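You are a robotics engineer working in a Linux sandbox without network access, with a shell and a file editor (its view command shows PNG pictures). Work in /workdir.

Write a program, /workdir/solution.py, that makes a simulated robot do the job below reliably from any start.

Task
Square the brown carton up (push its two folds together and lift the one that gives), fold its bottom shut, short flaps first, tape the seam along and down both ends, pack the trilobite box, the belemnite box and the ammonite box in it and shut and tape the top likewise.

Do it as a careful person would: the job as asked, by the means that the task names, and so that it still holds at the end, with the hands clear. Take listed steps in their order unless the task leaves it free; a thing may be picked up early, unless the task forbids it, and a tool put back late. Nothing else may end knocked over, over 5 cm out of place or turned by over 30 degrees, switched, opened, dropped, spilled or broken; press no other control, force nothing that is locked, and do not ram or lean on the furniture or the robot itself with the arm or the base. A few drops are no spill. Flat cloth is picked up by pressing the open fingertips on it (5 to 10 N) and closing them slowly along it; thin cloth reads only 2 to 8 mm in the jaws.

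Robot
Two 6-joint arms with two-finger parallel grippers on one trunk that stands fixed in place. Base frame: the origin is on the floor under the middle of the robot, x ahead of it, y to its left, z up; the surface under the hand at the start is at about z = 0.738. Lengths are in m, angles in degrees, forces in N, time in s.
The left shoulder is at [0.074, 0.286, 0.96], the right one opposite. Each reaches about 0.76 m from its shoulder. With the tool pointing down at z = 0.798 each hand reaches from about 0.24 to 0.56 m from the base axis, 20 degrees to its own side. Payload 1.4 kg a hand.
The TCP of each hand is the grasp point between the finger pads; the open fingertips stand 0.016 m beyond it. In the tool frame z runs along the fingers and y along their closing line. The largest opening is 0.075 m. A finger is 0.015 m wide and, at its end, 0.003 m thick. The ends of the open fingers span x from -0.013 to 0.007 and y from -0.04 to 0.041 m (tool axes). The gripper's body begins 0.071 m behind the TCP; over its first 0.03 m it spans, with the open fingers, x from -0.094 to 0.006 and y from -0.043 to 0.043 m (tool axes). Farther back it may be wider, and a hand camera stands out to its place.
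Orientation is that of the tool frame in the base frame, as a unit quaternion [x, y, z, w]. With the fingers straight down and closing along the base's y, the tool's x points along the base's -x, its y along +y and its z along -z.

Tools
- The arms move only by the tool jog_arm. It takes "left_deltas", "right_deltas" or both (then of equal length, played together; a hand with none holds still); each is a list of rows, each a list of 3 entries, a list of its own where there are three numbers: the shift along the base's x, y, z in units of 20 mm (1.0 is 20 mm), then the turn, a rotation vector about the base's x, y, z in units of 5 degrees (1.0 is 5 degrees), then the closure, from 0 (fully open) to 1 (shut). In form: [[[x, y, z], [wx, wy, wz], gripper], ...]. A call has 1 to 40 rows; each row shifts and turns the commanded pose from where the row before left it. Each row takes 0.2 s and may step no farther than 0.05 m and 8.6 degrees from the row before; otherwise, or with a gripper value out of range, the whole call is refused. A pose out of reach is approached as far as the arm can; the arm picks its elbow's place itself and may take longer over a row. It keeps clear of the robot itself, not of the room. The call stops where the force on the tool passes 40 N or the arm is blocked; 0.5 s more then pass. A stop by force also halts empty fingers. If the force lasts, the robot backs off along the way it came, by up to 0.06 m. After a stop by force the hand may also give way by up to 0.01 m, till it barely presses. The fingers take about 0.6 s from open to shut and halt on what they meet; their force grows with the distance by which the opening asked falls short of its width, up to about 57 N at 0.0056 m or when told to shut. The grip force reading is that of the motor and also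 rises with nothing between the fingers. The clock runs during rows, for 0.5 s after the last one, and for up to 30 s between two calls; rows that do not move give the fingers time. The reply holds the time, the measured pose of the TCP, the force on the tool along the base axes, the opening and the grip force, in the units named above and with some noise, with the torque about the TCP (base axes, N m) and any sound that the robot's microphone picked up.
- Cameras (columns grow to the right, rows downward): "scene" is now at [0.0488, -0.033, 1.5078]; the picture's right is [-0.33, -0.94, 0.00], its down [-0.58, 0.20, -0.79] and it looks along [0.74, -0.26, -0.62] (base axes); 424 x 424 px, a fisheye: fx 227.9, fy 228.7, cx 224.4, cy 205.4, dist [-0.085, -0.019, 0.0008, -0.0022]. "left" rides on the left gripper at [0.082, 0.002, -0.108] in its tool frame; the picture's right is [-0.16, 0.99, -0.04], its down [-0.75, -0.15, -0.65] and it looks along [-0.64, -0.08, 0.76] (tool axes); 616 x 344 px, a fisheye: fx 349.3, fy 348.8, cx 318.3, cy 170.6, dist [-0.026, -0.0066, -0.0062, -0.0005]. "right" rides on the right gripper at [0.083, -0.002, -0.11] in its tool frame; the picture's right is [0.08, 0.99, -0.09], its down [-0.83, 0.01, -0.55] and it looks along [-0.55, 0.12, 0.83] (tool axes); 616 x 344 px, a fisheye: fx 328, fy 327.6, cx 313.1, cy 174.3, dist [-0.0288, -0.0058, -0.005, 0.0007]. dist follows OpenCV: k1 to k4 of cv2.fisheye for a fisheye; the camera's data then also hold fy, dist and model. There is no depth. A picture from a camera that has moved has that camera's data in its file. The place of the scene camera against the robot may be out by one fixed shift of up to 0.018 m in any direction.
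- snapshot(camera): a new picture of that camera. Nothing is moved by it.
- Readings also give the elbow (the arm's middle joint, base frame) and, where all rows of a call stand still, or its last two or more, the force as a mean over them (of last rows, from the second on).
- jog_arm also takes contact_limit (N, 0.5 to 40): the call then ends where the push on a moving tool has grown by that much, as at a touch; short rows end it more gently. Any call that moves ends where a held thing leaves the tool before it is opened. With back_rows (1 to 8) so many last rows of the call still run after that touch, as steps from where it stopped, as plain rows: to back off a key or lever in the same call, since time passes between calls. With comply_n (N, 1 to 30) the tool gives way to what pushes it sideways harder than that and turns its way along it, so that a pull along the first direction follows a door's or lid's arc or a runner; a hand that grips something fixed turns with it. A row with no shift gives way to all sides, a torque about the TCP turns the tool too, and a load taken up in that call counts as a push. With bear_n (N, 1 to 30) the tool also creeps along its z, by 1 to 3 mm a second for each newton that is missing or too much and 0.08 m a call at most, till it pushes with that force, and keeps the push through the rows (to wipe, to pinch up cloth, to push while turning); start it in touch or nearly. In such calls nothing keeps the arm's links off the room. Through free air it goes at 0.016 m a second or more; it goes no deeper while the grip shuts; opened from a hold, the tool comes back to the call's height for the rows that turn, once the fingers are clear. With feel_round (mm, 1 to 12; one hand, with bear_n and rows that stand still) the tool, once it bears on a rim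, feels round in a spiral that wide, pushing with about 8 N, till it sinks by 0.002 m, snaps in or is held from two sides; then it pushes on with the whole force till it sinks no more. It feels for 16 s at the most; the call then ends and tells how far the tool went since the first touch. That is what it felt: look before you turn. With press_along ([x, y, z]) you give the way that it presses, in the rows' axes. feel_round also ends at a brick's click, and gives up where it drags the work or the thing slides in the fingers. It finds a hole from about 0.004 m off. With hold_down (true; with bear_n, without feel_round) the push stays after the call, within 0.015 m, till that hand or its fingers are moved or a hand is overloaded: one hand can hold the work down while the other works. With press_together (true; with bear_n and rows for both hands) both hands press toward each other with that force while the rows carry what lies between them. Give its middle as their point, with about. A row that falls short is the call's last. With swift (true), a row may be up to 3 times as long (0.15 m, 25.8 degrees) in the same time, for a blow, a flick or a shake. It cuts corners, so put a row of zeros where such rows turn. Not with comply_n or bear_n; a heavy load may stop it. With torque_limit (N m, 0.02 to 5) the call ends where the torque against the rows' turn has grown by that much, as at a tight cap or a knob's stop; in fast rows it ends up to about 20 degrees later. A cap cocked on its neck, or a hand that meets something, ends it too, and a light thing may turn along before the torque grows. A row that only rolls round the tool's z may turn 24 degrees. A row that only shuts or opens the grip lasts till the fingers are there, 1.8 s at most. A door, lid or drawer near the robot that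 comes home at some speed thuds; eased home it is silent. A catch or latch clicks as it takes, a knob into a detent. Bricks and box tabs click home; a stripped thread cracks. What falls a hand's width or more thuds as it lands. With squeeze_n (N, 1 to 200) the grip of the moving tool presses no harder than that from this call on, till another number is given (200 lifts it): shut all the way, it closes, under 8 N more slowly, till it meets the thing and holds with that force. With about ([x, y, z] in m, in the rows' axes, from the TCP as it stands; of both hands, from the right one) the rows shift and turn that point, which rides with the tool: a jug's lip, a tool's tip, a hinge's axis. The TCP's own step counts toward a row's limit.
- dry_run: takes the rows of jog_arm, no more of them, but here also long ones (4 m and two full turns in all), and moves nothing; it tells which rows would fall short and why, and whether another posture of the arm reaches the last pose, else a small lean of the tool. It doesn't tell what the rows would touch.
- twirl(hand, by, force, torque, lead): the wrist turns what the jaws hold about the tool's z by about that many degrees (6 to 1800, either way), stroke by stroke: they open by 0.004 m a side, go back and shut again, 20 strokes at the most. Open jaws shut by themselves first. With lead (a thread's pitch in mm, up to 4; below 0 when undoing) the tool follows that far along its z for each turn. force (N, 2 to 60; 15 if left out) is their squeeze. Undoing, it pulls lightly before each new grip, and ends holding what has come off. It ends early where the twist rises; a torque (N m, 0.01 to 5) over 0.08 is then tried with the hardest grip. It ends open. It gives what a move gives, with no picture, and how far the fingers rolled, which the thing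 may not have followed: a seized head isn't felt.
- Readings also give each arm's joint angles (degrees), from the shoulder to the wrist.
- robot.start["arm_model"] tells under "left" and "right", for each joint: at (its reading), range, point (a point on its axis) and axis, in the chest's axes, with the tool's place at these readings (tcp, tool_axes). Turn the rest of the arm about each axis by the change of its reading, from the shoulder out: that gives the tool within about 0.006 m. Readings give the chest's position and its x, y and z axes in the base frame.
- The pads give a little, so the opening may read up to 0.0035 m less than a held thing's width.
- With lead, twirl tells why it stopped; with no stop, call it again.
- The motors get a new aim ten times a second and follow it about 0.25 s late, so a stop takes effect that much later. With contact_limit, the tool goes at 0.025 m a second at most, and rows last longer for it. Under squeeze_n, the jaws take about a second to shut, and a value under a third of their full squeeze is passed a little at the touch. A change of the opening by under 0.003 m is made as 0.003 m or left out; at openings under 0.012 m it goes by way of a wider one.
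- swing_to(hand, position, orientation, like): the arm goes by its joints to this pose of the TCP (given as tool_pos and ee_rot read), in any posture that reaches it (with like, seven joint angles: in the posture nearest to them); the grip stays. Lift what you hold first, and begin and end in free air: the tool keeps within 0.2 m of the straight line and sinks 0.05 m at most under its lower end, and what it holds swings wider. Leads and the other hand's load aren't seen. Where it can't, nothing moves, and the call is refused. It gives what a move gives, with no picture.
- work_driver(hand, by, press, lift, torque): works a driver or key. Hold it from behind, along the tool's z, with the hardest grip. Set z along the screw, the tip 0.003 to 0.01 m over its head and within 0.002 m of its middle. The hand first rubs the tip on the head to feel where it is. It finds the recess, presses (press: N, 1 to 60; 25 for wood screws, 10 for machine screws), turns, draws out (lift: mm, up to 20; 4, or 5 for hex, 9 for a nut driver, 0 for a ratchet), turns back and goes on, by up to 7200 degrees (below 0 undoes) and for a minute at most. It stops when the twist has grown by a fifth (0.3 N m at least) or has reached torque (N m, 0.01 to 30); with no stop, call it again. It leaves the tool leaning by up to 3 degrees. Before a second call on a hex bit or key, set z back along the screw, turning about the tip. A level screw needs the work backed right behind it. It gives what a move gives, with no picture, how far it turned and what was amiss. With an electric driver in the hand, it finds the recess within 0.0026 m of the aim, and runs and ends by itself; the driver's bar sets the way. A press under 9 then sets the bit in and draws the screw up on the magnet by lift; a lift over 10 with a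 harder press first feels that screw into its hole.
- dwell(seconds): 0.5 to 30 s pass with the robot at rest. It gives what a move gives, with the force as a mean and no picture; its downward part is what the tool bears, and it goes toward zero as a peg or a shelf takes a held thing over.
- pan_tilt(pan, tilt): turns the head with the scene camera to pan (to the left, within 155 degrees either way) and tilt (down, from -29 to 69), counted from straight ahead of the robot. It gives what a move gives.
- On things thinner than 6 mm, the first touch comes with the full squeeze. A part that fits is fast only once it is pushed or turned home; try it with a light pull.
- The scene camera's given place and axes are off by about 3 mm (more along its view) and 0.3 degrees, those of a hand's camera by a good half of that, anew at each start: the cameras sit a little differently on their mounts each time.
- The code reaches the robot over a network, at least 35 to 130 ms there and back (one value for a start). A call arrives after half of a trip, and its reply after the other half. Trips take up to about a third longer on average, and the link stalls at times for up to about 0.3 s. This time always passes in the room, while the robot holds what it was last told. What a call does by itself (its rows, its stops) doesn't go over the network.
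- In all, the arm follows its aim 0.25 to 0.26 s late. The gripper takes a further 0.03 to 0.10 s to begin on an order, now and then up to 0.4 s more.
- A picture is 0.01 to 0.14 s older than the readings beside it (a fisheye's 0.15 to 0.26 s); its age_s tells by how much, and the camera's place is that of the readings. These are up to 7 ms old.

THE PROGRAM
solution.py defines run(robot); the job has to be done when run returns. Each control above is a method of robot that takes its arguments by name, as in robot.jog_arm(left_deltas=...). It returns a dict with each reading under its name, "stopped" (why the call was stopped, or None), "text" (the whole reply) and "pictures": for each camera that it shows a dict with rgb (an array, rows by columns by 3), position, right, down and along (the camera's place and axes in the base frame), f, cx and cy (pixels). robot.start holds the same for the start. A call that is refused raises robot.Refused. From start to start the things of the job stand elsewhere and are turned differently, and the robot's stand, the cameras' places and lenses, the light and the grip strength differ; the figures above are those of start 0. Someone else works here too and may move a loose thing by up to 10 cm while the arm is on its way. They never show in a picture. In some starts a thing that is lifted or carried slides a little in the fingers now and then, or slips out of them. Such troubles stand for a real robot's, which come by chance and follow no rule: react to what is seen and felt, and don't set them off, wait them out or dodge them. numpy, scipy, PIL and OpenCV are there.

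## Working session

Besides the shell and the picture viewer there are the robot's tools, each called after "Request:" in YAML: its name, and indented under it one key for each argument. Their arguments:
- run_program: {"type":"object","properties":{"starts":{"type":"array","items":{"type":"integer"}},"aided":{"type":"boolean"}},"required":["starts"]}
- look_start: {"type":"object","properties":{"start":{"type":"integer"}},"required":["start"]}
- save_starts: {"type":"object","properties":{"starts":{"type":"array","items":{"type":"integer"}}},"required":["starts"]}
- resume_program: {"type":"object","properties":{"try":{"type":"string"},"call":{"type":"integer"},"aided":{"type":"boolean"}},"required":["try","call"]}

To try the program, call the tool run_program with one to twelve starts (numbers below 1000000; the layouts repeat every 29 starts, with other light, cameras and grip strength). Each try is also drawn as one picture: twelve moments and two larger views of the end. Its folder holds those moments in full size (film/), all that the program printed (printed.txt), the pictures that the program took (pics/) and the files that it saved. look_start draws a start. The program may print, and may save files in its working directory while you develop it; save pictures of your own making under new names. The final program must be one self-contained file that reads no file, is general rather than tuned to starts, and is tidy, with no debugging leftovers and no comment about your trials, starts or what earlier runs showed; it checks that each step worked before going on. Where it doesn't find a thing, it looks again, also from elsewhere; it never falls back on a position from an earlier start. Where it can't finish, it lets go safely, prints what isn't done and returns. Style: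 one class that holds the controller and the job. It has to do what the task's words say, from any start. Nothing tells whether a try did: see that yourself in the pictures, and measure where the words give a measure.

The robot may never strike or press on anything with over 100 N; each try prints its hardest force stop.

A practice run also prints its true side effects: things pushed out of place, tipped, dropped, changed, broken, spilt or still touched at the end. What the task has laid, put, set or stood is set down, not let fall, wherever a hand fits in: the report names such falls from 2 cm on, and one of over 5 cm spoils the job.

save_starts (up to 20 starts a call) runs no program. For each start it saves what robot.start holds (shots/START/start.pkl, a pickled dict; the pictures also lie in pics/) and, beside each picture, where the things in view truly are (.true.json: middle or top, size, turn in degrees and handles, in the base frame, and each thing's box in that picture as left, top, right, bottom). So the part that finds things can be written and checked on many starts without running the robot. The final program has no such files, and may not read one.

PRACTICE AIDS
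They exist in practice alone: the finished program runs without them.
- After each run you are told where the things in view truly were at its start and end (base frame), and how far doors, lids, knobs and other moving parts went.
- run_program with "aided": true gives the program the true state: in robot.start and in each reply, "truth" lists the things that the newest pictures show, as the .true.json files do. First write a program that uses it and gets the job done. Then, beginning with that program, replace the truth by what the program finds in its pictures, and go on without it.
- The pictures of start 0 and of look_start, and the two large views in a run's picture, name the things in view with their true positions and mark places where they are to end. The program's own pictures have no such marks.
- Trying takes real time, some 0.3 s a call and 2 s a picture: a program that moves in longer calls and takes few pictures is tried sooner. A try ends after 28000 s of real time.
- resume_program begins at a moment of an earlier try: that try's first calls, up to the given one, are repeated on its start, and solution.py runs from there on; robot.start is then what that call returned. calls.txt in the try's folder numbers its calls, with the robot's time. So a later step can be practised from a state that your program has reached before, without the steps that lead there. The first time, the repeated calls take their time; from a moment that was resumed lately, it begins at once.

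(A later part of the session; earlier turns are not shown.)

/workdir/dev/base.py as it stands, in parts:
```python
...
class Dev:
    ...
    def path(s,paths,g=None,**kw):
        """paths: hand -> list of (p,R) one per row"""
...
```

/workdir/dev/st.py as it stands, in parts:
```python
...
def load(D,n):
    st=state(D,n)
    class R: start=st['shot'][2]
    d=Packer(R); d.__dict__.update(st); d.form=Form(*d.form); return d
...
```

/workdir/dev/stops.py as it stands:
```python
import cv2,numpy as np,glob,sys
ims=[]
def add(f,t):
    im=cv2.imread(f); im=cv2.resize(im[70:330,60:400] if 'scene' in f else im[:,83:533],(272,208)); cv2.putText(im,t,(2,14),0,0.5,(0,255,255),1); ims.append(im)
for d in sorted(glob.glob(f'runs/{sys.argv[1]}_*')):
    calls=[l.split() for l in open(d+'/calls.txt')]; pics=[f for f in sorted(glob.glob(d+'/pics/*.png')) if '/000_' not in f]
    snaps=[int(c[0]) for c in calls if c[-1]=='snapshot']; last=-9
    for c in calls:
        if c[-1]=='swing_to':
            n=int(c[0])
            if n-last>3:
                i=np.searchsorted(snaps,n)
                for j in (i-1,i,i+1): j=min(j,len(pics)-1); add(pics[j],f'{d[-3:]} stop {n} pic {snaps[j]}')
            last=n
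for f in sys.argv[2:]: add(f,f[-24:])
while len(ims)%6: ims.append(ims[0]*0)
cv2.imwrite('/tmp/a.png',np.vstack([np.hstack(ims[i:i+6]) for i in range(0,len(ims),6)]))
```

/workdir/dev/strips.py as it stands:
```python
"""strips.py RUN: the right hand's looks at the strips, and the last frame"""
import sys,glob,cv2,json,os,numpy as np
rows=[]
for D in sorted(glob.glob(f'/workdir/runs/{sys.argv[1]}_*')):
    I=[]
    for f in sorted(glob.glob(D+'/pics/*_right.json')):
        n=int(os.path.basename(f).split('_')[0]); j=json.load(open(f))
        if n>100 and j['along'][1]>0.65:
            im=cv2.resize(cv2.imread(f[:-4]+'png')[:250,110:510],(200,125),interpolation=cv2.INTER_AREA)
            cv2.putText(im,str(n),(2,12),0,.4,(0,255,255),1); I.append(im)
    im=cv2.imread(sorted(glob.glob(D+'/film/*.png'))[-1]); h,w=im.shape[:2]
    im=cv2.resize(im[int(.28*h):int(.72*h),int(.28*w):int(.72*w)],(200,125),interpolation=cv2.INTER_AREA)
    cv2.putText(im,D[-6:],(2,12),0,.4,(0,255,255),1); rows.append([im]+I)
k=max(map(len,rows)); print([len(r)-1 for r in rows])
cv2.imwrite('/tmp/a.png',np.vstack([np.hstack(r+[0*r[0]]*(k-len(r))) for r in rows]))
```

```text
truly, at the start (base frame, m): brown carton middle [0.375, -0.118, 0.742], turned -67.0 degrees; trilobite box middle [0.467, 0.108, 0.769], turned 96.0 degrees; brown carton inside top [0.339, -0.133, 0.814], turned -67.0 degrees; belemnite box middle [0.4, 0.119, 0.769], turned 92.0 degrees; ammonite box middle [0.32, 0.118, 0.769], turned 94.0 degrees; loan board middle [0.398, 0.111, 0.747], turned -87.0 degrees; brown carton left bottom flap middle [0.292, -0.12, 0.749], turned to 0.0 degrees (shut 90.0, open 0.0); brown carton front bottom flap middle [0.3, -0.149, 0.742], turned to 0.0 degrees (shut 90.0, open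 0.0); brown carton left wall middle [0.364, -0.09, 0.749], turned to 2.0 degrees (shut 90.0, open 0.0); brown carton back bottom flap middle [0.354, -0.278, 0.751], turned to 0.0 degrees (shut 90.0, open 0.0); brown carton back wall middle [0.429, -0.247, 0.751], turned to 178.0 degrees (shut 90.0, open 0.0); brown carton left top flap middle [0.435, -0.06, 0.749], turned to 0.0 degrees (shut 90.0, open 0.0); brown carton front top flap middle [0.451, -0.087, 0.742], turned to 0.0 degrees (shut 90.0, open 0.0); brown carton back top flap middle [0.504, -0.216, 0.751], turned to 0.0 degrees (shut 90.0, open 0.0); red tape gun middle [0.401, -0.507, 0.77], turned 23.0 degrees
truly, at the end (base frame, m): brown carton middle [0.529, -0.186, 0.788], turned -81.0 degrees; belemnite box middle [0.497, -0.261, 0.767], turned 10.0 degrees; ammonite box middle [0.484, -0.199, 0.765], turned -170.0 degrees; red tape gun middle [0.399, -0.508, 0.77], turned 23.0 degrees; brown carton right top flap middle [0.468, -0.266, 0.83], turned to 90.0 degrees (shut 90.0, open 0.0); brown carton back top flap middle [0.424, -0.21, 0.833], turned to 90.3 degrees (shut 90.0, open 0.0); brown carton right wall middle [0.475, -0.301, 0.788], turned to 87.2 degrees (shut 90.0, open 0.0); brown carton back wall middle [0.389, -0.215, 0.788], turned to 92.8 degrees (shut 90.0, open 0.0); brown carton front top flap middle [0.494, -0.192, 0.833], turned to 90.3 degrees (shut 90.0, open 0.0); brown carton left top flap middle [0.45, -0.135, 0.83], turned to 90.0 degrees (shut 90.0, open 0.0); loan board middle [0.397, 0.111, 0.747], turned -87.0 degrees; brown carton left wall middle [0.443, -0.1, 0.788], turned to 87.2 degrees (shut 90.0, open 0.0)
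truly, parts that move: brown carton left bottom flap turns from 90 (shut) to 0 (open) degrees: 0 at the start, 0 to 113.8 on the way, 89.7 at the end; brown carton front bottom flap turns from 90 (shut) to 0 (open) degrees: 0 at the start, -0.6 to 90.4 on the way, 90 at the end; brown carton left wall turns from 90 (shut) to 0 (open) degrees: 2 at the start, 2 to 135 on the way, 87.2 at the end; brown carton back bottom flap turns from 90 (shut) to 0 (open) degrees: 0 at the start, -2.9 to 90.4 on the way, 90 at the end; brown carton back wall turns from 90 (shut) to 0 (open) degrees: 178 at the start, 45 to 178 on the way, 92.8 at the end; brown carton left top flap turns from 90 (shut) to 0 (open) degrees: 0 at the start, 0 to 113.8 on the way, 90 at the end; brown carton front top flap turns from 90 (shut) to 0 (open) degrees: 0 at the start, -3.1 to 90.4 on the way, 90.3 at the end; brown carton back top flap turns from 90 (shut) to 0 (open) degrees: 0 at the start, -7.7 to 90.4 on the way, 90.3 at the end

start 500201: the program ran to its end; ended at 1076 s after 566 calls; force stops 0; side effects: none; picture: runs/162_start500201/film.png
truly, at the start (base frame, m): brown carton middle [0.378, -0.141, 0.745], turned -99.0 degrees; trilobite box middle [0.44, 0.089, 0.77], turned -65.0 degrees; brown carton inside top [0.339, -0.135, 0.817], turned -99.0 degrees; belemnite box middle [0.504, 0.022, 0.77], turned 59.0 degrees; ammonite box middle [0.366, 0.152, 0.77], turned 28.0 degrees; brown carton back wall middle [0.357, -0.28, 0.754], turned to 178.0 degrees (shut 90.0, open 0.0); brown carton left wall middle [0.382, -0.112, 0.752], turned to 2.0 degrees (shut 90.0, open 0.0); brown carton back top flap middle [0.437, -0.292, 0.754], turned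 to 0.0 degrees (shut 90.0, open 0.0); brown carton front top flap middle [0.458, -0.154, 0.745], turned to 0.0 degrees (shut 90.0, open 0.0); brown carton back bottom flap middle [0.277, -0.268, 0.754], turned to 0.0 degrees (shut 90.0, open 0.0); brown carton front bottom flap middle [0.297, -0.129, 0.745], turned to 0.0 degrees (shut 90.0, open 0.0); brown carton left top flap middle [0.459, -0.123, 0.752], turned to 0.0 degrees (shut 90.0, open 0.0); loan board middle [0.43, 0.089, 0.749], turned 50.0 degrees; brown carton left bottom flap middle [0.306, -0.1, 0.752], turned to 0.0 degrees (shut 90.0, open 0.0); carton leaflet middle [0.753, -0.206, 0.876], turned -98.0 degrees; red tape gun middle [0.447, -0.53, 0.772], turned -19.0 degrees
truly, at the end (base frame, m): brown carton middle [0.519, -0.193, 0.791], turned -82.0 degrees; ammonite box middle [0.467, -0.201, 0.766], turned -172.0 degrees; brown carton right top flap middle [0.455, -0.27, 0.833], turned to 90.0 degrees (shut 90.0, open 0.0); red tape gun middle [0.448, -0.526, 0.772], turned -19.0 degrees; brown carton right wall middle [0.461, -0.305, 0.791], turned to 88.2 degrees (shut 90.0, open 0.0); brown carton back top flap middle [0.412, -0.211, 0.836], turned to 90.3 degrees (shut 90.0, open 0.0); brown carton back wall middle [0.377, -0.216, 0.791], turned to 91.8 degrees (shut 90.0, open 0.0); brown carton right bottom flap middle [0.455, -0.27, 0.749], turned to 89.7 degrees (shut 90.0, open 0.0); brown carton front top flap middle [0.483, -0.198, 0.836], turned to 90.3 degrees (shut 90.0, open 0.0); brown carton back bottom flap middle [0.412, -0.211, 0.745], turned to 90.0 degrees (shut 90.0, open 0.0); brown carton left top flap middle [0.44, -0.139, 0.833], turned to 90.0 degrees (shut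 90.0, open 0.0); brown carton left wall middle [0.434, -0.103, 0.791], turned to 88.2 degrees (shut 90.0, open 0.0)
truly, parts that move: brown carton back wall turns from 90 (shut) to 0 (open) degrees: 178 at the start, 45 to 178 on the way, 91.8 at the end; brown carton left wall turns from 90 (shut) to 0 (open) degrees: 2 at the start, 2 to 135 on the way, 88.2 at the end; brown carton back top flap turns from 90 (shut) to 0 (open) degrees: 0 at the start, -8.6 to 90.4 on the way, 90.3 at the end; brown carton front top flap turns from 90 (shut) to 0 (open) degrees: 0 at the start, -3.8 to 90.4 on the way, 90.3 at the end; brown carton back bottom flap turns from 90 (shut) to 0 (open) degrees: 0 at the start, -6.1 to 90.4 on the way, 90 at the end; brown carton front bottom flap turns from 90 (shut) to 0 (open) degrees: 0 at the start, 0 to 90.4 on the way, 90 at the end; brown carton left top flap turns from 90 (shut) to 0 (open) degrees: 0 at the start, 0 to 110 on the way, 90 at the end; brown carton left bottom flap turns from 90 (shut) to 0 (open) degrees: 0 at the start, 0 to 110.6 on the way, 89.7 at the end

start 500202: the program ran to its end; ended at 1037 s after 556 calls; force stops 0; side effects: none; picture: runs/162_start500202/film.png
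truly, at the start (base frame, m): brown carton middle [0.409, -0.191, 0.743], turned -77.0 degrees; trilobite box middle [0.61, 0.071, 0.767], turned -76.0 degrees; brown carton inside top [0.37, -0.2, 0.814], turned -77.0 degrees; belemnite box middle [0.465, 0.027, 0.767], turned -174.0 degrees; ammonite box middle [0.545, 0.059, 0.767], turned 107.0 degrees; brown carton left bottom flap middle [0.327, -0.179, 0.749], turned to 0.0 degrees (shut 90.0, open 0.0); brown carton front bottom flap middle [0.33, -0.21, 0.743], turned to 0.0 degrees (shut 90.0, open 0.0); brown carton left wall middle [0.402, -0.162, 0.749], turned to 2.0 degrees (shut 90.0, open 0.0); brown carton back bottom flap middle [0.362, -0.346, 0.752], turned to 0.0 degrees (shut 90.0, open 0.0); brown carton back wall middle [0.441, -0.327, 0.752], turned to 178.0 degrees (shut 90.0, open 0.0); brown carton left top flap middle [0.477, -0.144, 0.749], turned to 0.0 degrees (shut 90.0, open 0.0); brown carton front top flap middle [0.488, -0.172, 0.743], turned to 0.0 degrees (shut 90.0, open 0.0); brown carton back top flap middle [0.52, -0.309, 0.752], turned to 0.0 degrees (shut 90.0, open 0.0); loan board middle [0.545, 0.059, 0.747], turned -69.0 degrees; red tape gun middle [0.436, -0.598, 0.77], turned -10.0 degrees
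truly, at the end (base frame, m): brown carton middle [0.53, -0.209, 0.788], turned -82.0 degrees; ammonite box middle [0.479, -0.22, 0.763], turned 9.0 degrees; brown carton right top flap middle [0.467, -0.288, 0.83], turned to 90.0 degrees (shut 90.0, open 0.0); brown carton back top flap middle [0.424, -0.23, 0.834], turned to 90.3 degrees (shut 90.0, open 0.0); brown carton right wall middle [0.473, -0.323, 0.788], turned to 87.6 degrees (shut 90.0, open 0.0); brown carton back wall middle [0.389, -0.235, 0.788], turned to 92.4 degrees (shut 90.0, open 0.0); red tape gun middle [0.435, -0.599, 0.77], turned -10.0 degrees; brown carton front top flap middle [0.495, -0.214, 0.834], turned to 90.3 degrees (shut 90.0, open 0.0); brown carton left top flap middle [0.452, -0.156, 0.83], turned to 90.0 degrees (shut 90.0, open 0.0); brown carton left wall middle [0.445, -0.121, 0.788], turned to 87.6 degrees (shut 90.0, open 0.0)
truly, parts that move: brown carton left bottom flap turns from 90 (shut) to 0 (open) degrees: 0 at the start, 0 to 111 on the way, 89.7 at the end; brown carton front bottom flap turns from 90 (shut) to 0 (open) degrees: 0 at the start, 0 to 90.4 on the way, 90 at the end; brown carton left wall turns from 90 (shut) to 0 (open) degrees: 2 at the start, 2 to 135 on the way, 87.6 at the end; brown carton back bottom flap turns from 90 (shut) to 0 (open) degrees: 0 at the start, -10.6 to 90.4 on the way, 90 at the end; brown carton back wall turns from 90 (shut) to 0 (open) degrees: 178 at the start, 45 to 178 on the way, 92.4 at the end; brown carton left top flap turns from 90 (shut) to 0 (open) degrees: 0 at the start, 0 to 111.3 on the way, 90 at the end; brown carton front top flap turns from 90 (shut) to 0 (open) degrees: 0 at the start, -3.1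 to 90.4 on the way, 90.3 at the end; brown carton back top flap turns from 90 (shut) to 0 (open) degrees: 0 at the start, -5 to 90.4 on the way, 90.3 at the end

start 500203: the program ran to its end; ended at 1004 s after 540 calls; force stops 0; side effects: none; picture: runs/162_start500203/film.png
truly, at the start (base frame, m): brown carton middle [0.416, -0.108, 0.735], turned -110.0 degrees; trilobite box middle [0.287, 0.093, 0.76], turned -77.0 degrees; brown carton inside top [0.379, -0.094, 0.806], turned -110.0 degrees; belemnite box middle [0.367, 0.122, 0.76], turned -37.0 degrees; ammonite box middle [0.451, 0.127, 0.76], turned -83.0 degrees; loan board middle [0.373, 0.118, 0.739], turned 104.0 degrees; brown carton front bottom flap middle [0.34, -0.08, 0.735], turned to 0.0 degrees (shut 90.0, open 0.0); brown carton left bottom flap middle [0.354, -0.053, 0.741], turned to 0.0 degrees (shut 90.0, open 0.0); brown carton back bottom flap middle [0.291, -0.211, 0.743], turned to 0.0 degrees (shut 90.0, open 0.0); brown carton left wall middle [0.426, -0.08, 0.741], turned to 2.0 degrees (shut 90.0, open 0.0); brown carton back wall middle [0.368, -0.239, 0.743], turned to 178.0 degrees (shut 90.0, open 0.0); brown carton left top flap middle [0.499, -0.106, 0.741], turned to 0.0 degrees (shut 90.0, open 0.0); brown carton front top flap middle [0.492, -0.136, 0.735], turned to 0.0 degrees (shut 90.0, open 0.0); brown carton back top flap middle [0.444, -0.267, 0.743], turned to 0.0 degrees (shut 90.0, open 0.0)
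truly, at the end (base frame, m): brown carton middle [0.532, -0.184, 0.78], turned -78.0 degrees; ammonite box middle [0.479, -0.202, 0.757], turned -168.0 degrees; brown carton right top flap middle [0.475, -0.266, 0.822], turned to 90.0 degrees (shut 90.0, open 0.0); brown carton back top flap middle [0.428, -0.211, 0.826], turned to 90.3 degrees (shut 90.0, open 0.0); brown carton right wall middle [0.483, -0.301, 0.78], turned to 87.7 degrees (shut 90.0, open 0.0); brown carton back wall middle [0.393, -0.219, 0.78], turned to 92.3 degrees (shut 90.0, open 0.0); red tape gun middle [0.49, -0.502, 0.762], turned 9.0 degrees; brown carton front top flap middle [0.497, -0.191, 0.826], turned to 90.3 degrees (shut 90.0, open 0.0); brown carton left top flap middle [0.45, -0.136, 0.822], turned to 90.0 degrees (shut 90.0, open 0.0); loan board middle [0.373, 0.118, 0.739], turned 104.0 degrees; brown carton left wall middle [0.441, -0.102, 0.78], turned to 87.7 degrees (shut 90.0, open 0.0)
truly, parts that move: brown carton front bottom flap turns from 90 (shut) to 0 (open) degrees: 0 at the start, 0 to 90.4 on the way, 90 at the end; brown carton left bottom flap turns from 90 (shut) to 0 (open) degrees: 0 at the start, 0 to 114 on the way, 89.7 at the end; brown carton back bottom flap turns from 90 (shut) to 0 (open) degrees: 0 at the start, -7.9 to 90.4 on the way, 90 at the end; brown carton left wall turns from 90 (shut) to 0 (open) degrees: 2 at the start, 2 to 135 on the way, 87.7 at the end; brown carton back wall turns from 90 (shut) to 0 (open) degrees: 178 at the start, 45 to 178 on the way, 92.3 at the end; brown carton left top flap turns from 90 (shut) to 0 (open) degrees: 0 at the start, 0 to 112.5 on the way, 90 at the end; brown carton front top flap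 turns from 90 (shut) to 0 (open) degrees: 0 at the start, -3 to 90.4 on the way, 90.3 at the end; brown carton back top flap turns from 90 (shut) to 0 (open) degrees: 0 at the start, -7.5 to 90.4 on the way, 90.3 at the end

start 500206: the program ran to its end; ended at 1009 s after 536 calls; force stops 0; side effects: none; picture: runs/162_start500206/film.png
truly, at the start (base frame, m): brown carton middle [0.478, -0.094, 0.733], turned -100.0 degrees; trilobite box middle [0.365, 0.268, 0.758], turned -177.0 degrees; brown carton inside top [0.439, -0.087, 0.805], turned -100.0 degrees; belemnite box middle [0.36, 0.184, 0.758], turned -160.0 degrees; ammonite box middle [0.376, 0.111, 0.758], turned 24.0 degrees; loan board middle [0.369, 0.174, 0.737], turned -174.0 degrees; brown carton left bottom flap middle [0.407, -0.051, 0.739], turned to 0.0 degrees (shut 90.0, open 0.0); brown carton front bottom flap middle [0.398, -0.08, 0.733], turned to 0.0 degrees (shut 90.0, open 0.0); brown carton back bottom flap middle [0.374, -0.218, 0.742], turned to 0.0 degrees (shut 90.0, open 0.0); brown carton left wall middle [0.483, -0.064, 0.739], turned to 2.0 degrees (shut 90.0, open 0.0); brown carton back wall middle [0.454, -0.232, 0.742], turned to 178.0 degrees (shut 90.0, open 0.0); brown carton left top flap middle [0.559, -0.077, 0.739], turned to 0.0 degrees (shut 90.0, open 0.0); brown carton front top flap middle [0.558, -0.107, 0.733], turned to 0.0 degrees (shut 90.0, open 0.0); brown carton back top flap middle [0.534, -0.245, 0.742], turned to 0.0 degrees (shut 90.0, open 0.0)
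truly, at the end (base frame, m): brown carton middle [0.526, -0.188, 0.779], turned -84.0 degrees; ammonite box middle [0.469, -0.2, 0.754], turned -172.0 degrees; red tape gun middle [0.43, -0.463, 0.76], turned -22.0 degrees; brown carton right top flap middle [0.461, -0.264, 0.82], turned to 90.0 degrees (shut 90.0, open 0.0); brown carton right wall middle [0.466, -0.299, 0.779], turned to 88.2 degrees (shut 90.0, open 0.0); brown carton back top flap middle [0.419, -0.204, 0.824], turned to 90.3 degrees (shut 90.0, open 0.0); brown carton back wall middle [0.384, -0.208, 0.779], turned to 91.8 degrees (shut 90.0, open 0.0); brown carton front top flap middle [0.491, -0.192, 0.824], turned to 90.3 degrees (shut 90.0, open 0.0); loan board middle [0.369, 0.174, 0.737], turned -174.0 degrees; brown carton left top flap middle [0.449, -0.132, 0.82], turned to 90.0 degrees (shut 90.0, open 0.0); brown carton front bottom flap middle [0.491, -0.192, 0.733], turned to 90.0 degrees (shut 90.0, open 0.0)
truly, parts that move: brown carton left bottom flap turns from 90 (shut) to 0 (open) degrees: 0 at the start, 0 to 110.8 on the way, 89.7 at the end; brown carton front bottom flap turns from 90 (shut) to 0 (open) degrees: 0 at the start, 0 to 90.4 on the way, 90 at the end; brown carton back bottom flap turns from 90 (shut) to 0 (open) degrees: 0 at the start, -4.8 to 90.4 on the way, 90 at the end; brown carton left wall turns from 90 (shut) to 0 (open) degrees: 2 at the start, 2 to 135 on the way, 88.2 at the end; brown carton back wall turns from 90 (shut) to 0 (open) degrees: 178 at the start, 45 to 178 on the way, 91.8 at the end; brown carton left top flap turns from 90 (shut) to 0 (open) degrees: 0 at the start, 0 to 108.7 on the way, 90 at the end; brown carton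 front top flap turns from 90 (shut) to 0 (open) degrees: 0 at the start, -2 to 90.4 on the way, 90.3 at the end; brown carton back top flap turns from 90 (shut) to 0 (open) degrees: 0 at the start, -5.8 to 90.4 on the way, 90.3 at the end

start 500208: the program ran to its end; ended at 967 s after 520 calls; force stops 0; side effects: none; picture: runs/162_start500208/film.png
truly, at the start (base frame, m): brown carton middle [0.285, -0.112, 0.735], turned -88.0 degrees; trilobite box middle [0.354, 0.083, 0.76], turned 94.0 degrees; brown carton inside top [0.245, -0.113, 0.807], turned -88.0 degrees; belemnite box middle [0.424, 0.095, 0.76], turned 78.0 degrees; ammonite box middle [0.285, 0.062, 0.76], turned -94.0 degrees; loan board middle [0.348, 0.08, 0.739], turned 97.0 degrees; brown carton left wall middle [0.284, -0.082, 0.741], turned to 2.0 degrees (shut 90.0, open 0.0); brown carton back wall middle [0.29, -0.252, 0.744], turned to 178.0 degrees (shut 90.0, open 0.0); brown carton left top flap middle [0.361, -0.079, 0.741], turned to 0.0 degrees (shut 90.0, open 0.0); brown carton front top flap middle [0.366, -0.109, 0.735], turned to 0.0 degrees (shut 90.0, open 0.0); brown carton left bottom flap middle [0.206, -0.085, 0.741], turned to 0.0 degrees (shut 90.0, open 0.0); brown carton front bottom flap middle [0.204, -0.115, 0.735], turned to 0.0 degrees (shut 90.0, open 0.0); brown carton back top flap middle [0.372, -0.248, 0.744], turned to 0.0 degrees (shut 90.0, open 0.0); brown carton back bottom flap middle [0.209, -0.255, 0.744], turned to 0.0 degrees (shut 90.0, open 0.0); carton leaflet middle [0.61, -0.11, 0.866], turned -83.0 degrees; red tape gun middle [0.377, -0.512, 0.762], turned -8.0 degrees
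truly, at the end (base frame, m): brown carton middle [0.462, -0.193, 0.781], turned -82.0 degrees; belemnite box middle [0.418, -0.272, 0.759], turned 6.0 degrees; ammonite box middle [0.411, -0.206, 0.755], turned 8.0 degrees; red tape gun middle [0.384, -0.512, 0.762], turned -7.0 degrees; brown carton right top flap middle [0.398, -0.271, 0.822], turned to 90.0 degrees (shut 90.0, open 0.0); brown carton right wall middle [0.405, -0.306, 0.781], turned to 87.2 degrees (shut 90.0, open 0.0); brown carton back top flap middle [0.356, -0.214, 0.826], turned to 90.3 degrees (shut 90.0, open 0.0); brown carton back wall middle [0.32, -0.218, 0.781], turned to 92.8 degrees (shut 90.0, open 0.0); brown carton front top flap middle [0.426, -0.197, 0.826], turned to 90.3 degrees (shut 90.0, open 0.0); brown carton left top flap middle [0.383, -0.14, 0.822], turned to 90.0 degrees (shut 90.0, open 0.0); brown carton left wall middle [0.377, -0.105, 0.781], turned to 87.2 degrees (shut 90.0, open 0.0)
truly, parts that move: brown carton left wall turns from 90 (shut) to 0 (open) degrees: 2 at the start, 2 to 135 on the way, 87.2 at the end; brown carton back wall turns from 90 (shut) to 0 (open) degrees: 178 at the start, 45 to 178 on the way, 92.8 at the end; brown carton left top flap turns from 90 (shut) to 0 (open) degrees: 0 at the start, 0 to 108.6 on the way, 90 at the end; brown carton front top flap turns from 90 (shut) to 0 (open) degrees: 0 at the start, -4.2 to 90.4 on the way, 90.3 at the end; brown carton left bottom flap turns from 90 (shut) to 0 (open) degrees: 0 at the start, 0 to 110.2 on the way, 89.7 at the end; brown carton front bottom flap turns from 90 (shut) to 0 (open) degrees: 0 at the start, -0.4 to 90.4 on the way, 90 at the end; brown carton back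 top flap turns from 90 (shut) to 0 (open) degrees: 0 at the start, -7.7 to 90.4 on the way, 90.3 at the end; brown carton back bottom flap turns from 90 (shut) to 0 (open) degrees: 0 at the start, -6.6 to 90.4 on the way, 90 at the end
```

```bash
cd /workdir && for d in runs/162_*; do echo "$d: [$(cat $d/printed.txt | head -3)] $(grep swing_to $d/calls.txt | cut -d' ' -f1 | tr '\n' ' ')"; done; python3 dev/stops.py 162; cp /tmp/a.png /tmp/b.png; python3 dev/strips.py 162; cmp solution.py /tmp/final_161.py && echo same
```

```text
runs/162_start500193: [] 329 330 459 460 
runs/162_start500194: [] 258 325 
runs/162_start500195: [] 
runs/162_start500197: [] 492 
runs/162_start500198: [] 
runs/162_start500199: [] 
runs/162_start500200: [] 
runs/162_start500201: [] 280 
runs/162_start500202: [] 222 
runs/162_start500203: [] 
runs/162_start500206: [] 
runs/162_start500208: [] 244 245 379 382 385 
[8, 5, 5, 5, 4, 6, 6, 5, 5, 6, 5, 5]
same
```

View /tmp/a.png

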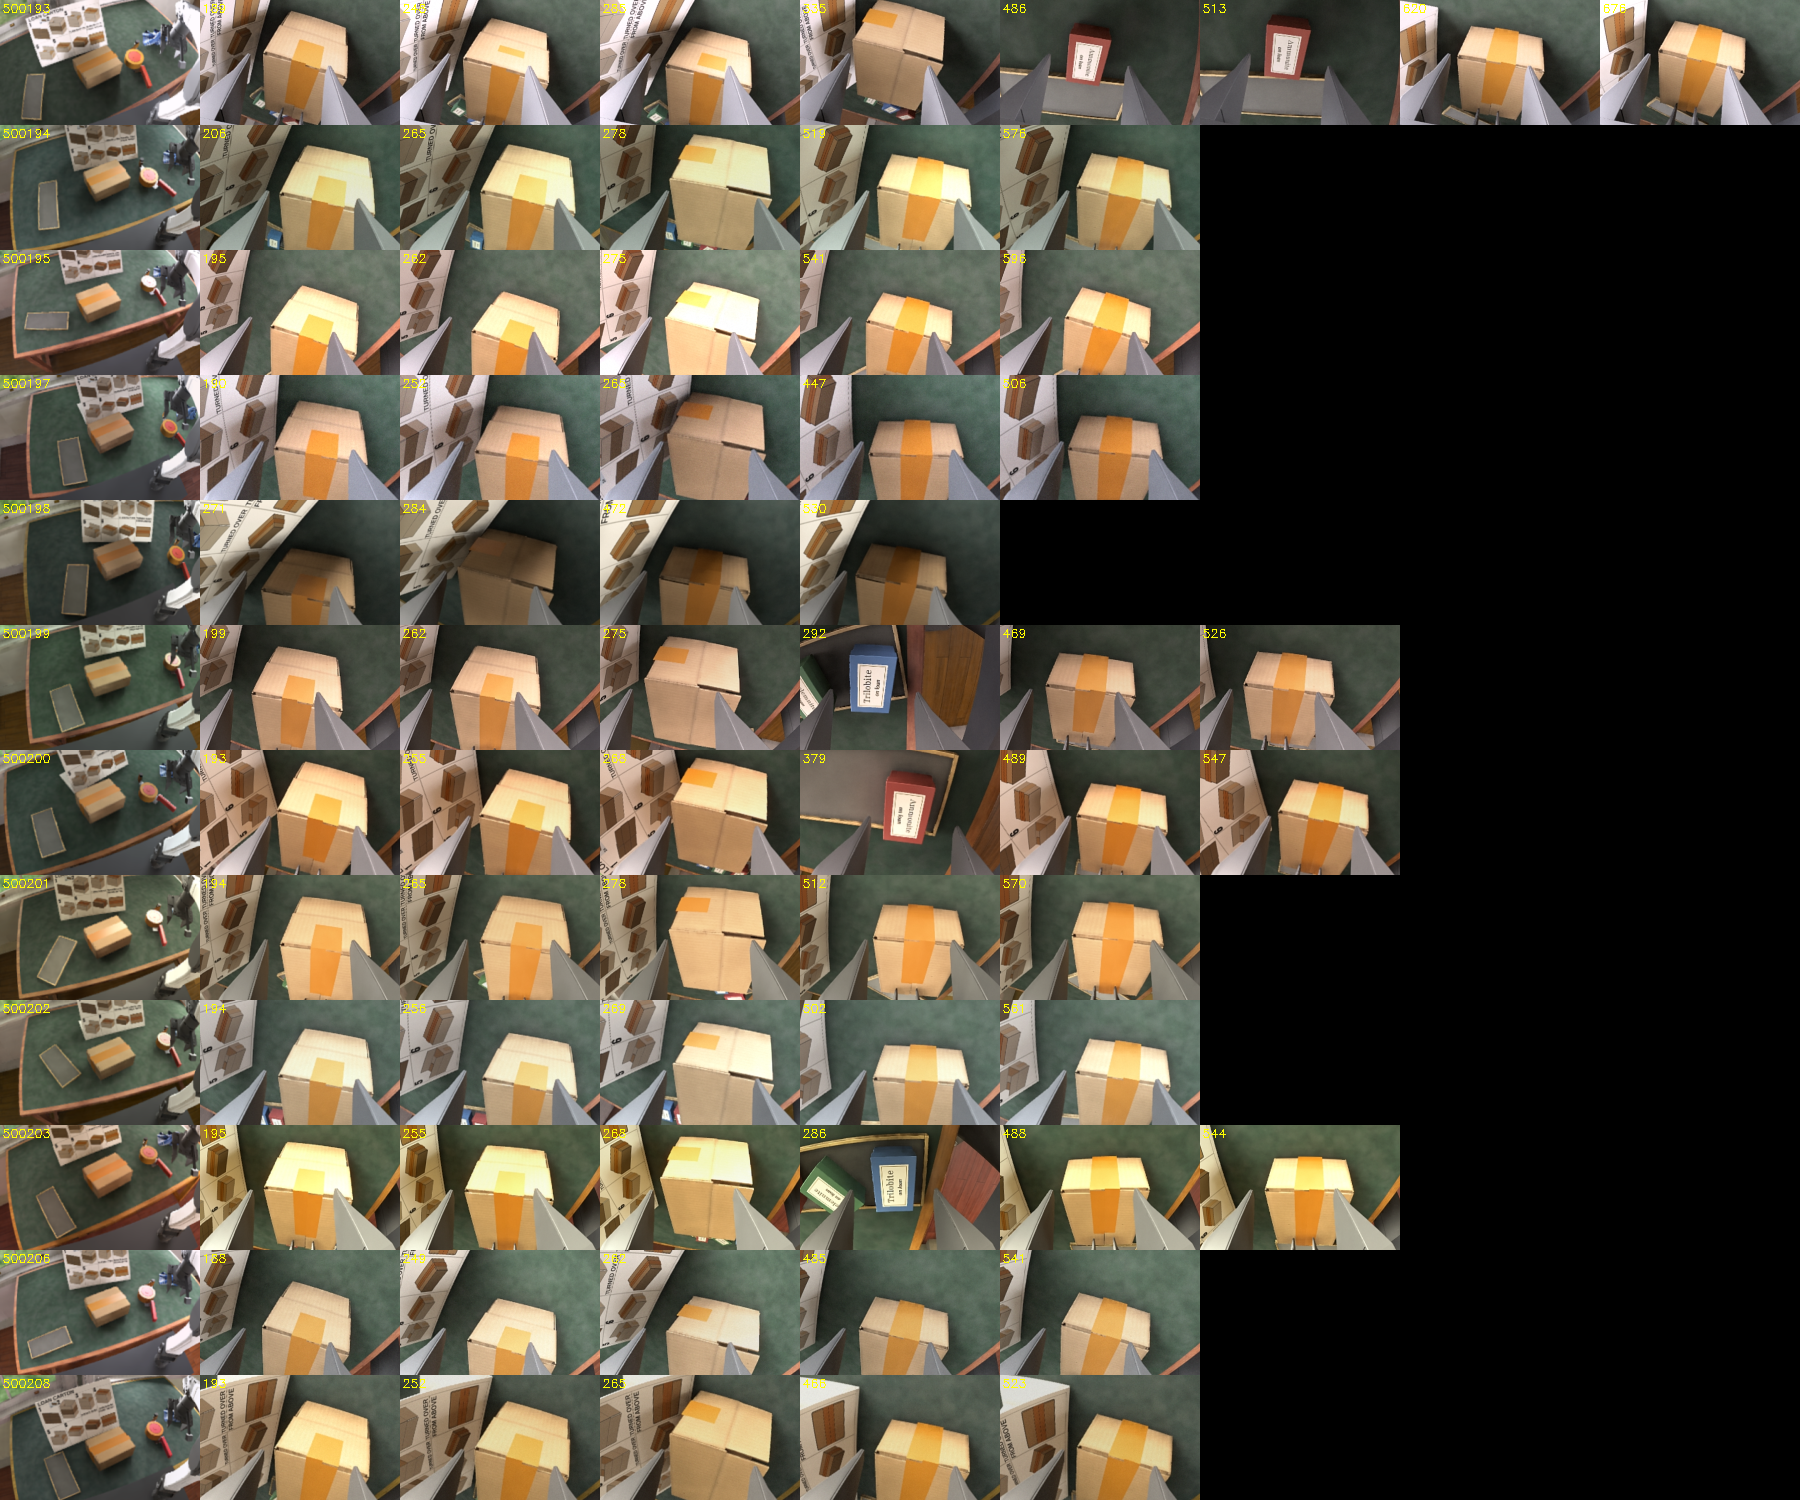

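View /tmp/b.png

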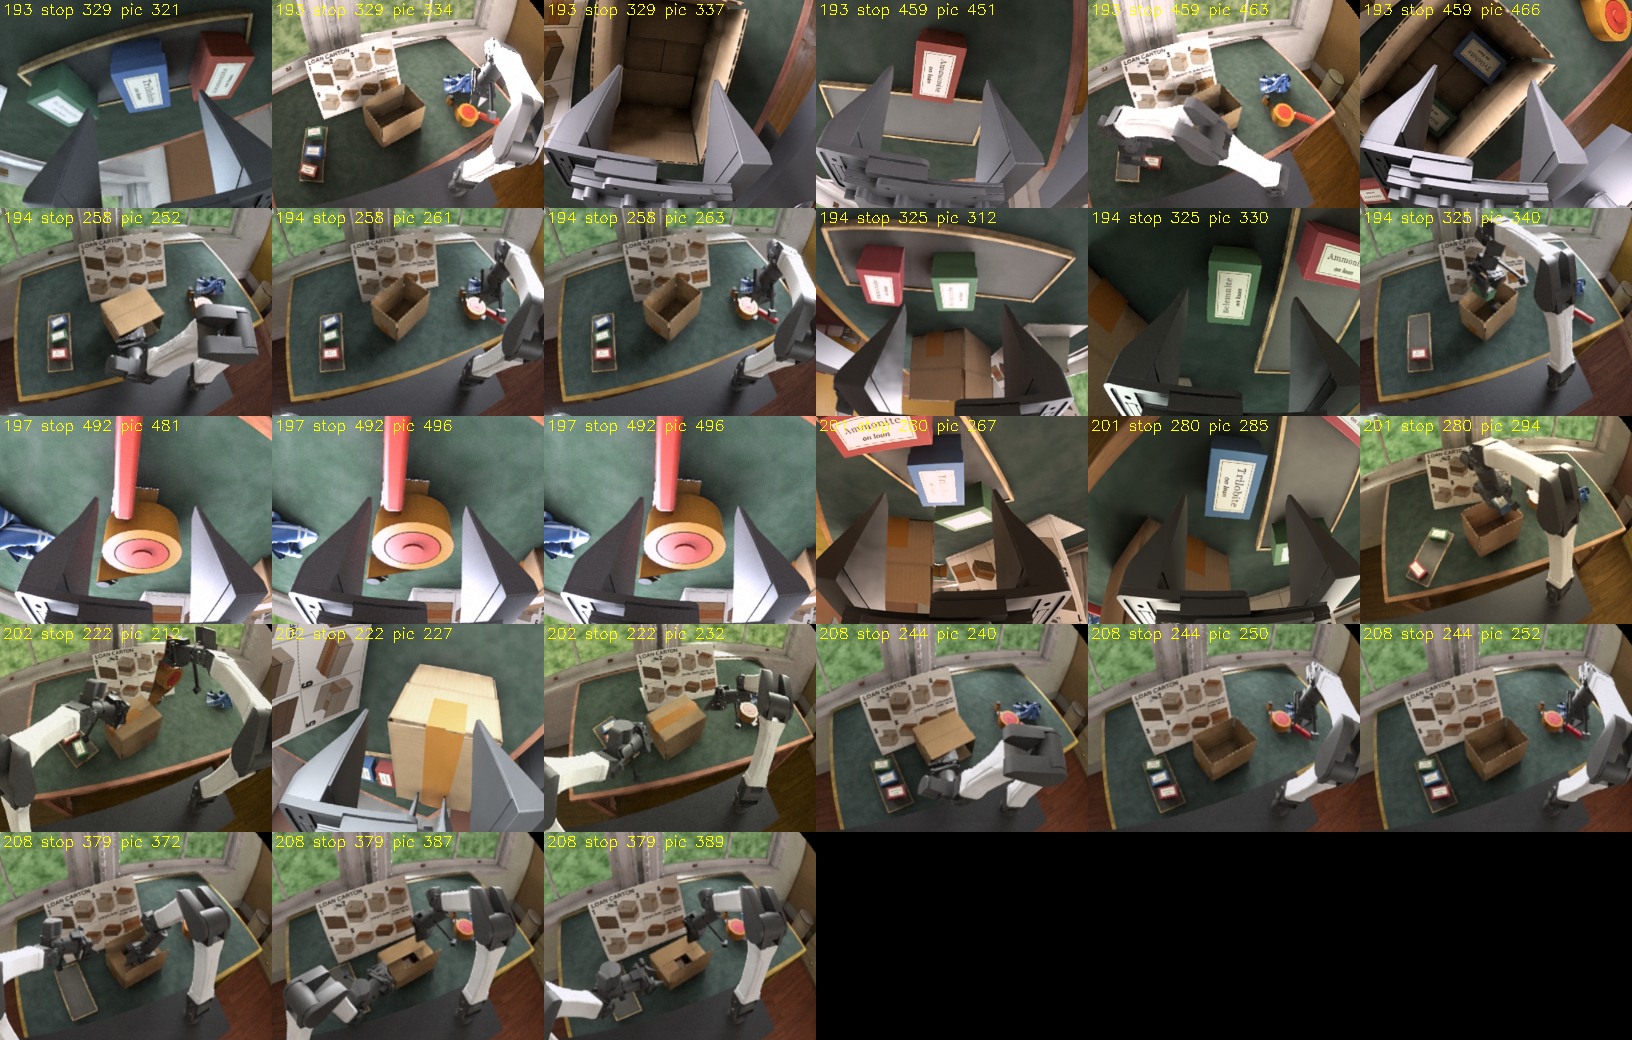

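```bash
cd /workdir && cat > /tmp/c.py <<'E'
import glob,cv2,json,os,numpy as np
ims=[]
def add(f):
    im=cv2.imread(f)
    if 'scene' in f: im=cv2.resize(im[110:282,60:368],(616,344),interpolation=cv2.INTER_CUBIC)
    cv2.putText(im,f[-26:],(2,14),0,.5,(0,255,255),1); ims.append(im)
for s,lo,hi in (('500193',230,340),('500198',190,275)):
    for f in sorted(glob.glob(f'runs/162_start{s}/pics/*_right.json')):
        n=int(os.path.basename(f).split('_')[0]); j=json.load(open(f))
        if lo<n<hi and j['along'][1]>0.5: add(f[:-4]+'png')
for n in (286,287,288):
    for f in glob.glob(f'runs/162_start500193/pics/{n}_scene.png')[:1]: add(f)
ims=ims[:6]
while len(ims)%3: ims.append(ims[0]*0)
cv2.imwrite('/tmp/c.png',np.vstack([np.hstack(ims[i:i+3]) for i in range(0,len(ims),3)]))
E
python3 /tmp/c.py
```

```text
(no output)
```

View /tmp/c.png

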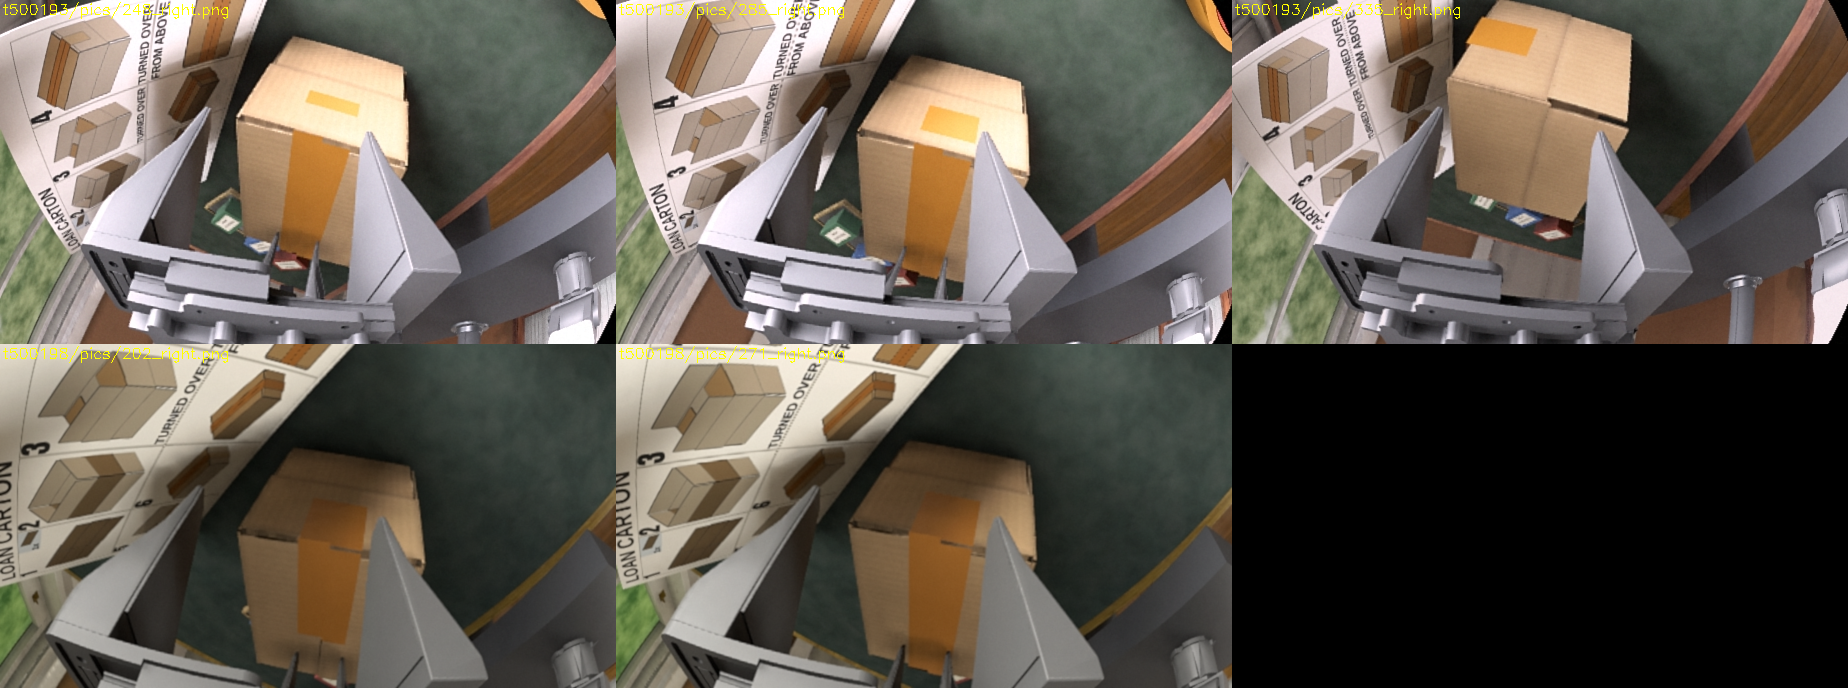

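```bash
cd /workdir && grep -n "def " src/p_tape.py; sed -n '/def lay_strip/,$p' src/p_tape.py | head -150
```

```text
4:    def on_flap(self, face, angle, radius=FLAP, out=CARD):
7:    def outward(self, face):
10:    def set_flaps(self, **angles):
13:    def plan_short(self, face):
21:    def on_short(self, face, angle, radius=FLAP):
24:    def splay(self):
36:    def press_short(self, face):
70:    def release_short(self, face, rest):
78:    def long_pose(self, face, angle, lean, depth=0.016):
84:    def plan_long(self, face):
91:    def bend_long(self, face, lean, force, *angles):
95:    def crease_long(self, face):
112:    def shut_far(self):
134:    def hold_flaps(self):
136:        def seam(x, z):
161:    def fold_flaps(self):
187:    def pick_up(self, hand, name, widths, weight, centre, balls, squeeze):
202:    def let_go(self, hand, opening):
208:    def put_down(self, hand, p, axes, point=TCP, above=0.04, away=Z):
217:    def gun_pose(self, place, grip, above=0.0):
224:    def gun_ease(self, places, grips):
228:    def gun_crowding(self, places):
235:    def find_gun(self):
253:    def check_gun(self, grip):
266:    def grip_gun(self, widths):
277:    def take_gun(self, grip):
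287:    def put_gun(self, place, grip):
291:    def plan_carry(self, target):
300:    def move_gun(self, target):
311:    def easiest(self, grips):
314:    def reach_gun(self, grip, ease, opening):
322:    def trail(self, ways):
330:    def plan_drag(self):
344:    def drag_gun(self):
358:    def plan_laying(self):
372:    def lay_gun(self):
382:    def hoist(self, place, roll):
388:    def turning_place(self):
394:    def turn_gun_over(self):
411:    def make_room(self):
425:    def carry_gun(self, place):
442:    def roller_pose(self, x, y, z, pitch=90, push=TCP):
448:    def roll(self, *stops, step=0.008):
453:    def roller_place(self):
458:    def check_hold(self):
469:    def tape_wall(self):
484:    def tape_top(self, aside, edge):
501:    def lay_strip(self):
513:    def is_taped(self):
524:    def release_flaps(self):
528:    def tape_end(self, rest):
549:    def tape_first_end(self):
    def lay_strip(self):
        """While the left hand holds the flaps down, tape up the right end and along the seam; True if both were heard."""
        self.travel({"right": self.roller_pose(0, -0.17, 0)[:2]}, NOSE, spare=0.015)
        self.track()
        found = self.tape_wall()
        ripped = bool(found) and self.tape_top(*found)
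        if not found:
            self.roll((0, -0.17, 0), step=0.015)
        self.peek("right")
        self.put_gun(self.parking, TAPING)
        return ripped

    def is_taped(self):
        """Whether the right hand's camera sees tape on the right end and along the right half of the seam."""
        rim, self.closure["right"] = self.form.rim, 0.0
        self.travel({"right": (at(self.carton, 0.012, -0.18, rim + 0.08), squeeze_axes(1, self.carton[3], -10, 17, 90))})
        line = np.vstack([grid([0], [-LONG / 2 - CARD], rim - np.arange(0.001, 0.036, 0.004)),
                          grid([0], np.arange(-0.102, -0.01, 0.004), [rim + CARD])])
        view = self.look("right")
        stripes = [self.stripe(view, line + aside * X) for aside in (0, -0.008, 0.008)]
        self.note(max(stripes, key=lambda stripe: (stripe > TAPED).sum()))
        return any((stripe < TAPED / 2).sum() < 3 and len(stripe) > 0.7 * len(line) for stripe in stripes)

    def release_flaps(self):
        self.nudge("left", TCP)
        self.nudge("left", 0.07 * Z)

    def tape_end(self, rest):
        """Lay a strip until it is seen to lie there, and let go of the flaps. Without that strip they rest at this angle."""
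        ripped = 0
        for _ in range(8):
            if not self.aim["left"][2].any():
                self.set_flaps(near=rest, far=rest)
                self.shove(self.spot)
                self.rest("right")
                self.hold_flaps()
            held = self.carton
            with suppress(Slip):
                if "gun" in self.obstacles and self.face == 1 and apart(self.gun - self.parking) < 0.06 and self.take_gun(TAPING):
                    ripped += self.lay_strip()
                    if ripped == 3 or self.is_taped():
                        return self.release_flaps()
                    continue
            self.carry_gun(self.parking)
            if apart(self.carton - held) > 0.02 or np.linalg.norm(self.miss("left")) > 0.02:
                self.release_flaps()
        raise Trouble("the tape doesn't stick")

    def tape_first_end(self):
        """Tape one end and half of the seam. The other end then counts as the right one, so that it is turned there."""
        self.tape_end(50)
        self.set_carton(self.carton - [0, 0, 0, 180])
```

```bash
cd /workdir && python3 - <<'E'
import glob,json,os
for f in sorted(glob.glob('runs/162_start500193/pics/*.json')):
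    n=int(os.path.basename(f).split('_')[0])
    if 215<n<340: print(os.path.basename(f)[:-5], [round(a,2) for a in json.load(open(f))['along']], end='; ')
E
echo; sed -n 185,305p runs/162_start500193/calls.txt | awk '{printf "%s:%s ", $1,$4}'
```

```text
216_right [-0.14, -0.3, -0.94]; 225_scene [0.5, -0.18, -0.85]; 229_scene [0.5, -0.18, -0.85]; 231_scene [0.5, -0.18, -0.85]; 234_scene [0.5, -0.18, -0.85]; 248_right [-0.15, 0.73, -0.67]; 251_right [-0.13, -0.31, -0.94]; 260_scene [0.5, -0.18, -0.85]; 264_scene [0.5, -0.18, -0.85]; 266_scene [0.5, -0.18, -0.85]; 269_scene [0.5, -0.18, -0.85]; 285_right [-0.18, 0.67, -0.72]; 288_right [-0.13, -0.31, -0.94]; 296_scene [0.5, -0.18, -0.85]; 300_scene [0.5, -0.18, -0.85]; 302_scene [0.5, -0.18, -0.85]; 305_scene [0.5, -0.18, -0.85]; 322_scene [0.5, -0.18, -0.85]; 325_scene [0.5, -0.18, -0.85]; 327_scene [0.5, -0.18, -0.85]; 332_scene [0.5, -0.18, -0.85]; 335_right [-0.03, 0.82, -0.57]; 339_scene [0.5, -0.18, -0.85]; 
185:jog_arm 186:jog_arm 187:jog_arm 188:dwell 189:snapshot 190:jog_arm 191:jog_arm 192:jog_arm 193:jog_arm 194:jog_arm 195:jog_arm 196:jog_arm 197:snapshot 198:jog_arm 199:jog_arm 200:jog_arm 201:snapshot 202:jog_arm 203:snapshot 204:jog_arm 205:jog_arm 206:snapshot 207:jog_arm 208:jog_arm 209:jog_arm 210:jog_arm 211:jog_arm 212:jog_arm 213:jog_arm 214:jog_arm 215:jog_arm 216:jog_arm 217:jog_arm 218:dwell 219:snapshot 220:jog_arm 221:dwell 222:snapshot 223:jog_arm 224:jog_arm 225:jog_arm 226:jog_arm 227:jog_arm 228:jog_arm 229:jog_arm 230:snapshot 231:jog_arm 232:jog_arm 233:jog_arm 234:snapshot 235:jog_arm 236:snapshot 237:jog_arm 238:jog_arm 239:snapshot 240:jog_arm 241:jog_arm 242:jog_arm 243:jog_arm 244:jog_arm 245:jog_arm 246:jog_arm 247:jog_arm 248:jog_arm 249:jog_arm 250:jog_arm 251:jog_arm 252:jog_arm 253:dwell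 254:snapshot 255:jog_arm 256:dwell 257:snapshot 258:jog_arm 259:jog_arm 260:jog_arm 261:jog_arm 262:jog_arm 263:jog_arm 264:jog_arm 265:snapshot 266:jog_arm 267:jog_arm 268:jog_arm 269:snapshot 270:jog_arm 271:snapshot 272:jog_arm 273:jog_arm 274:snapshot 275:jog_arm 276:jog_arm 277:jog_arm 278:jog_arm 279:jog_arm 280:jog_arm 281:jog_arm 282:jog_arm 283:jog_arm 284:jog_arm 285:jog_arm 286:jog_arm 287:jog_arm 288:jog_arm 289:jog_arm 290:snapshot 291:jog_arm 292:jog_arm 293:snapshot 294:jog_arm 295:snapshot 296:jog_arm 297:jog_arm 298:jog_arm 299:jog_arm 300:snapshot 301:jog_arm 302:dwell 303:snapshot 304:jog_arm 305:jog_arm 
```

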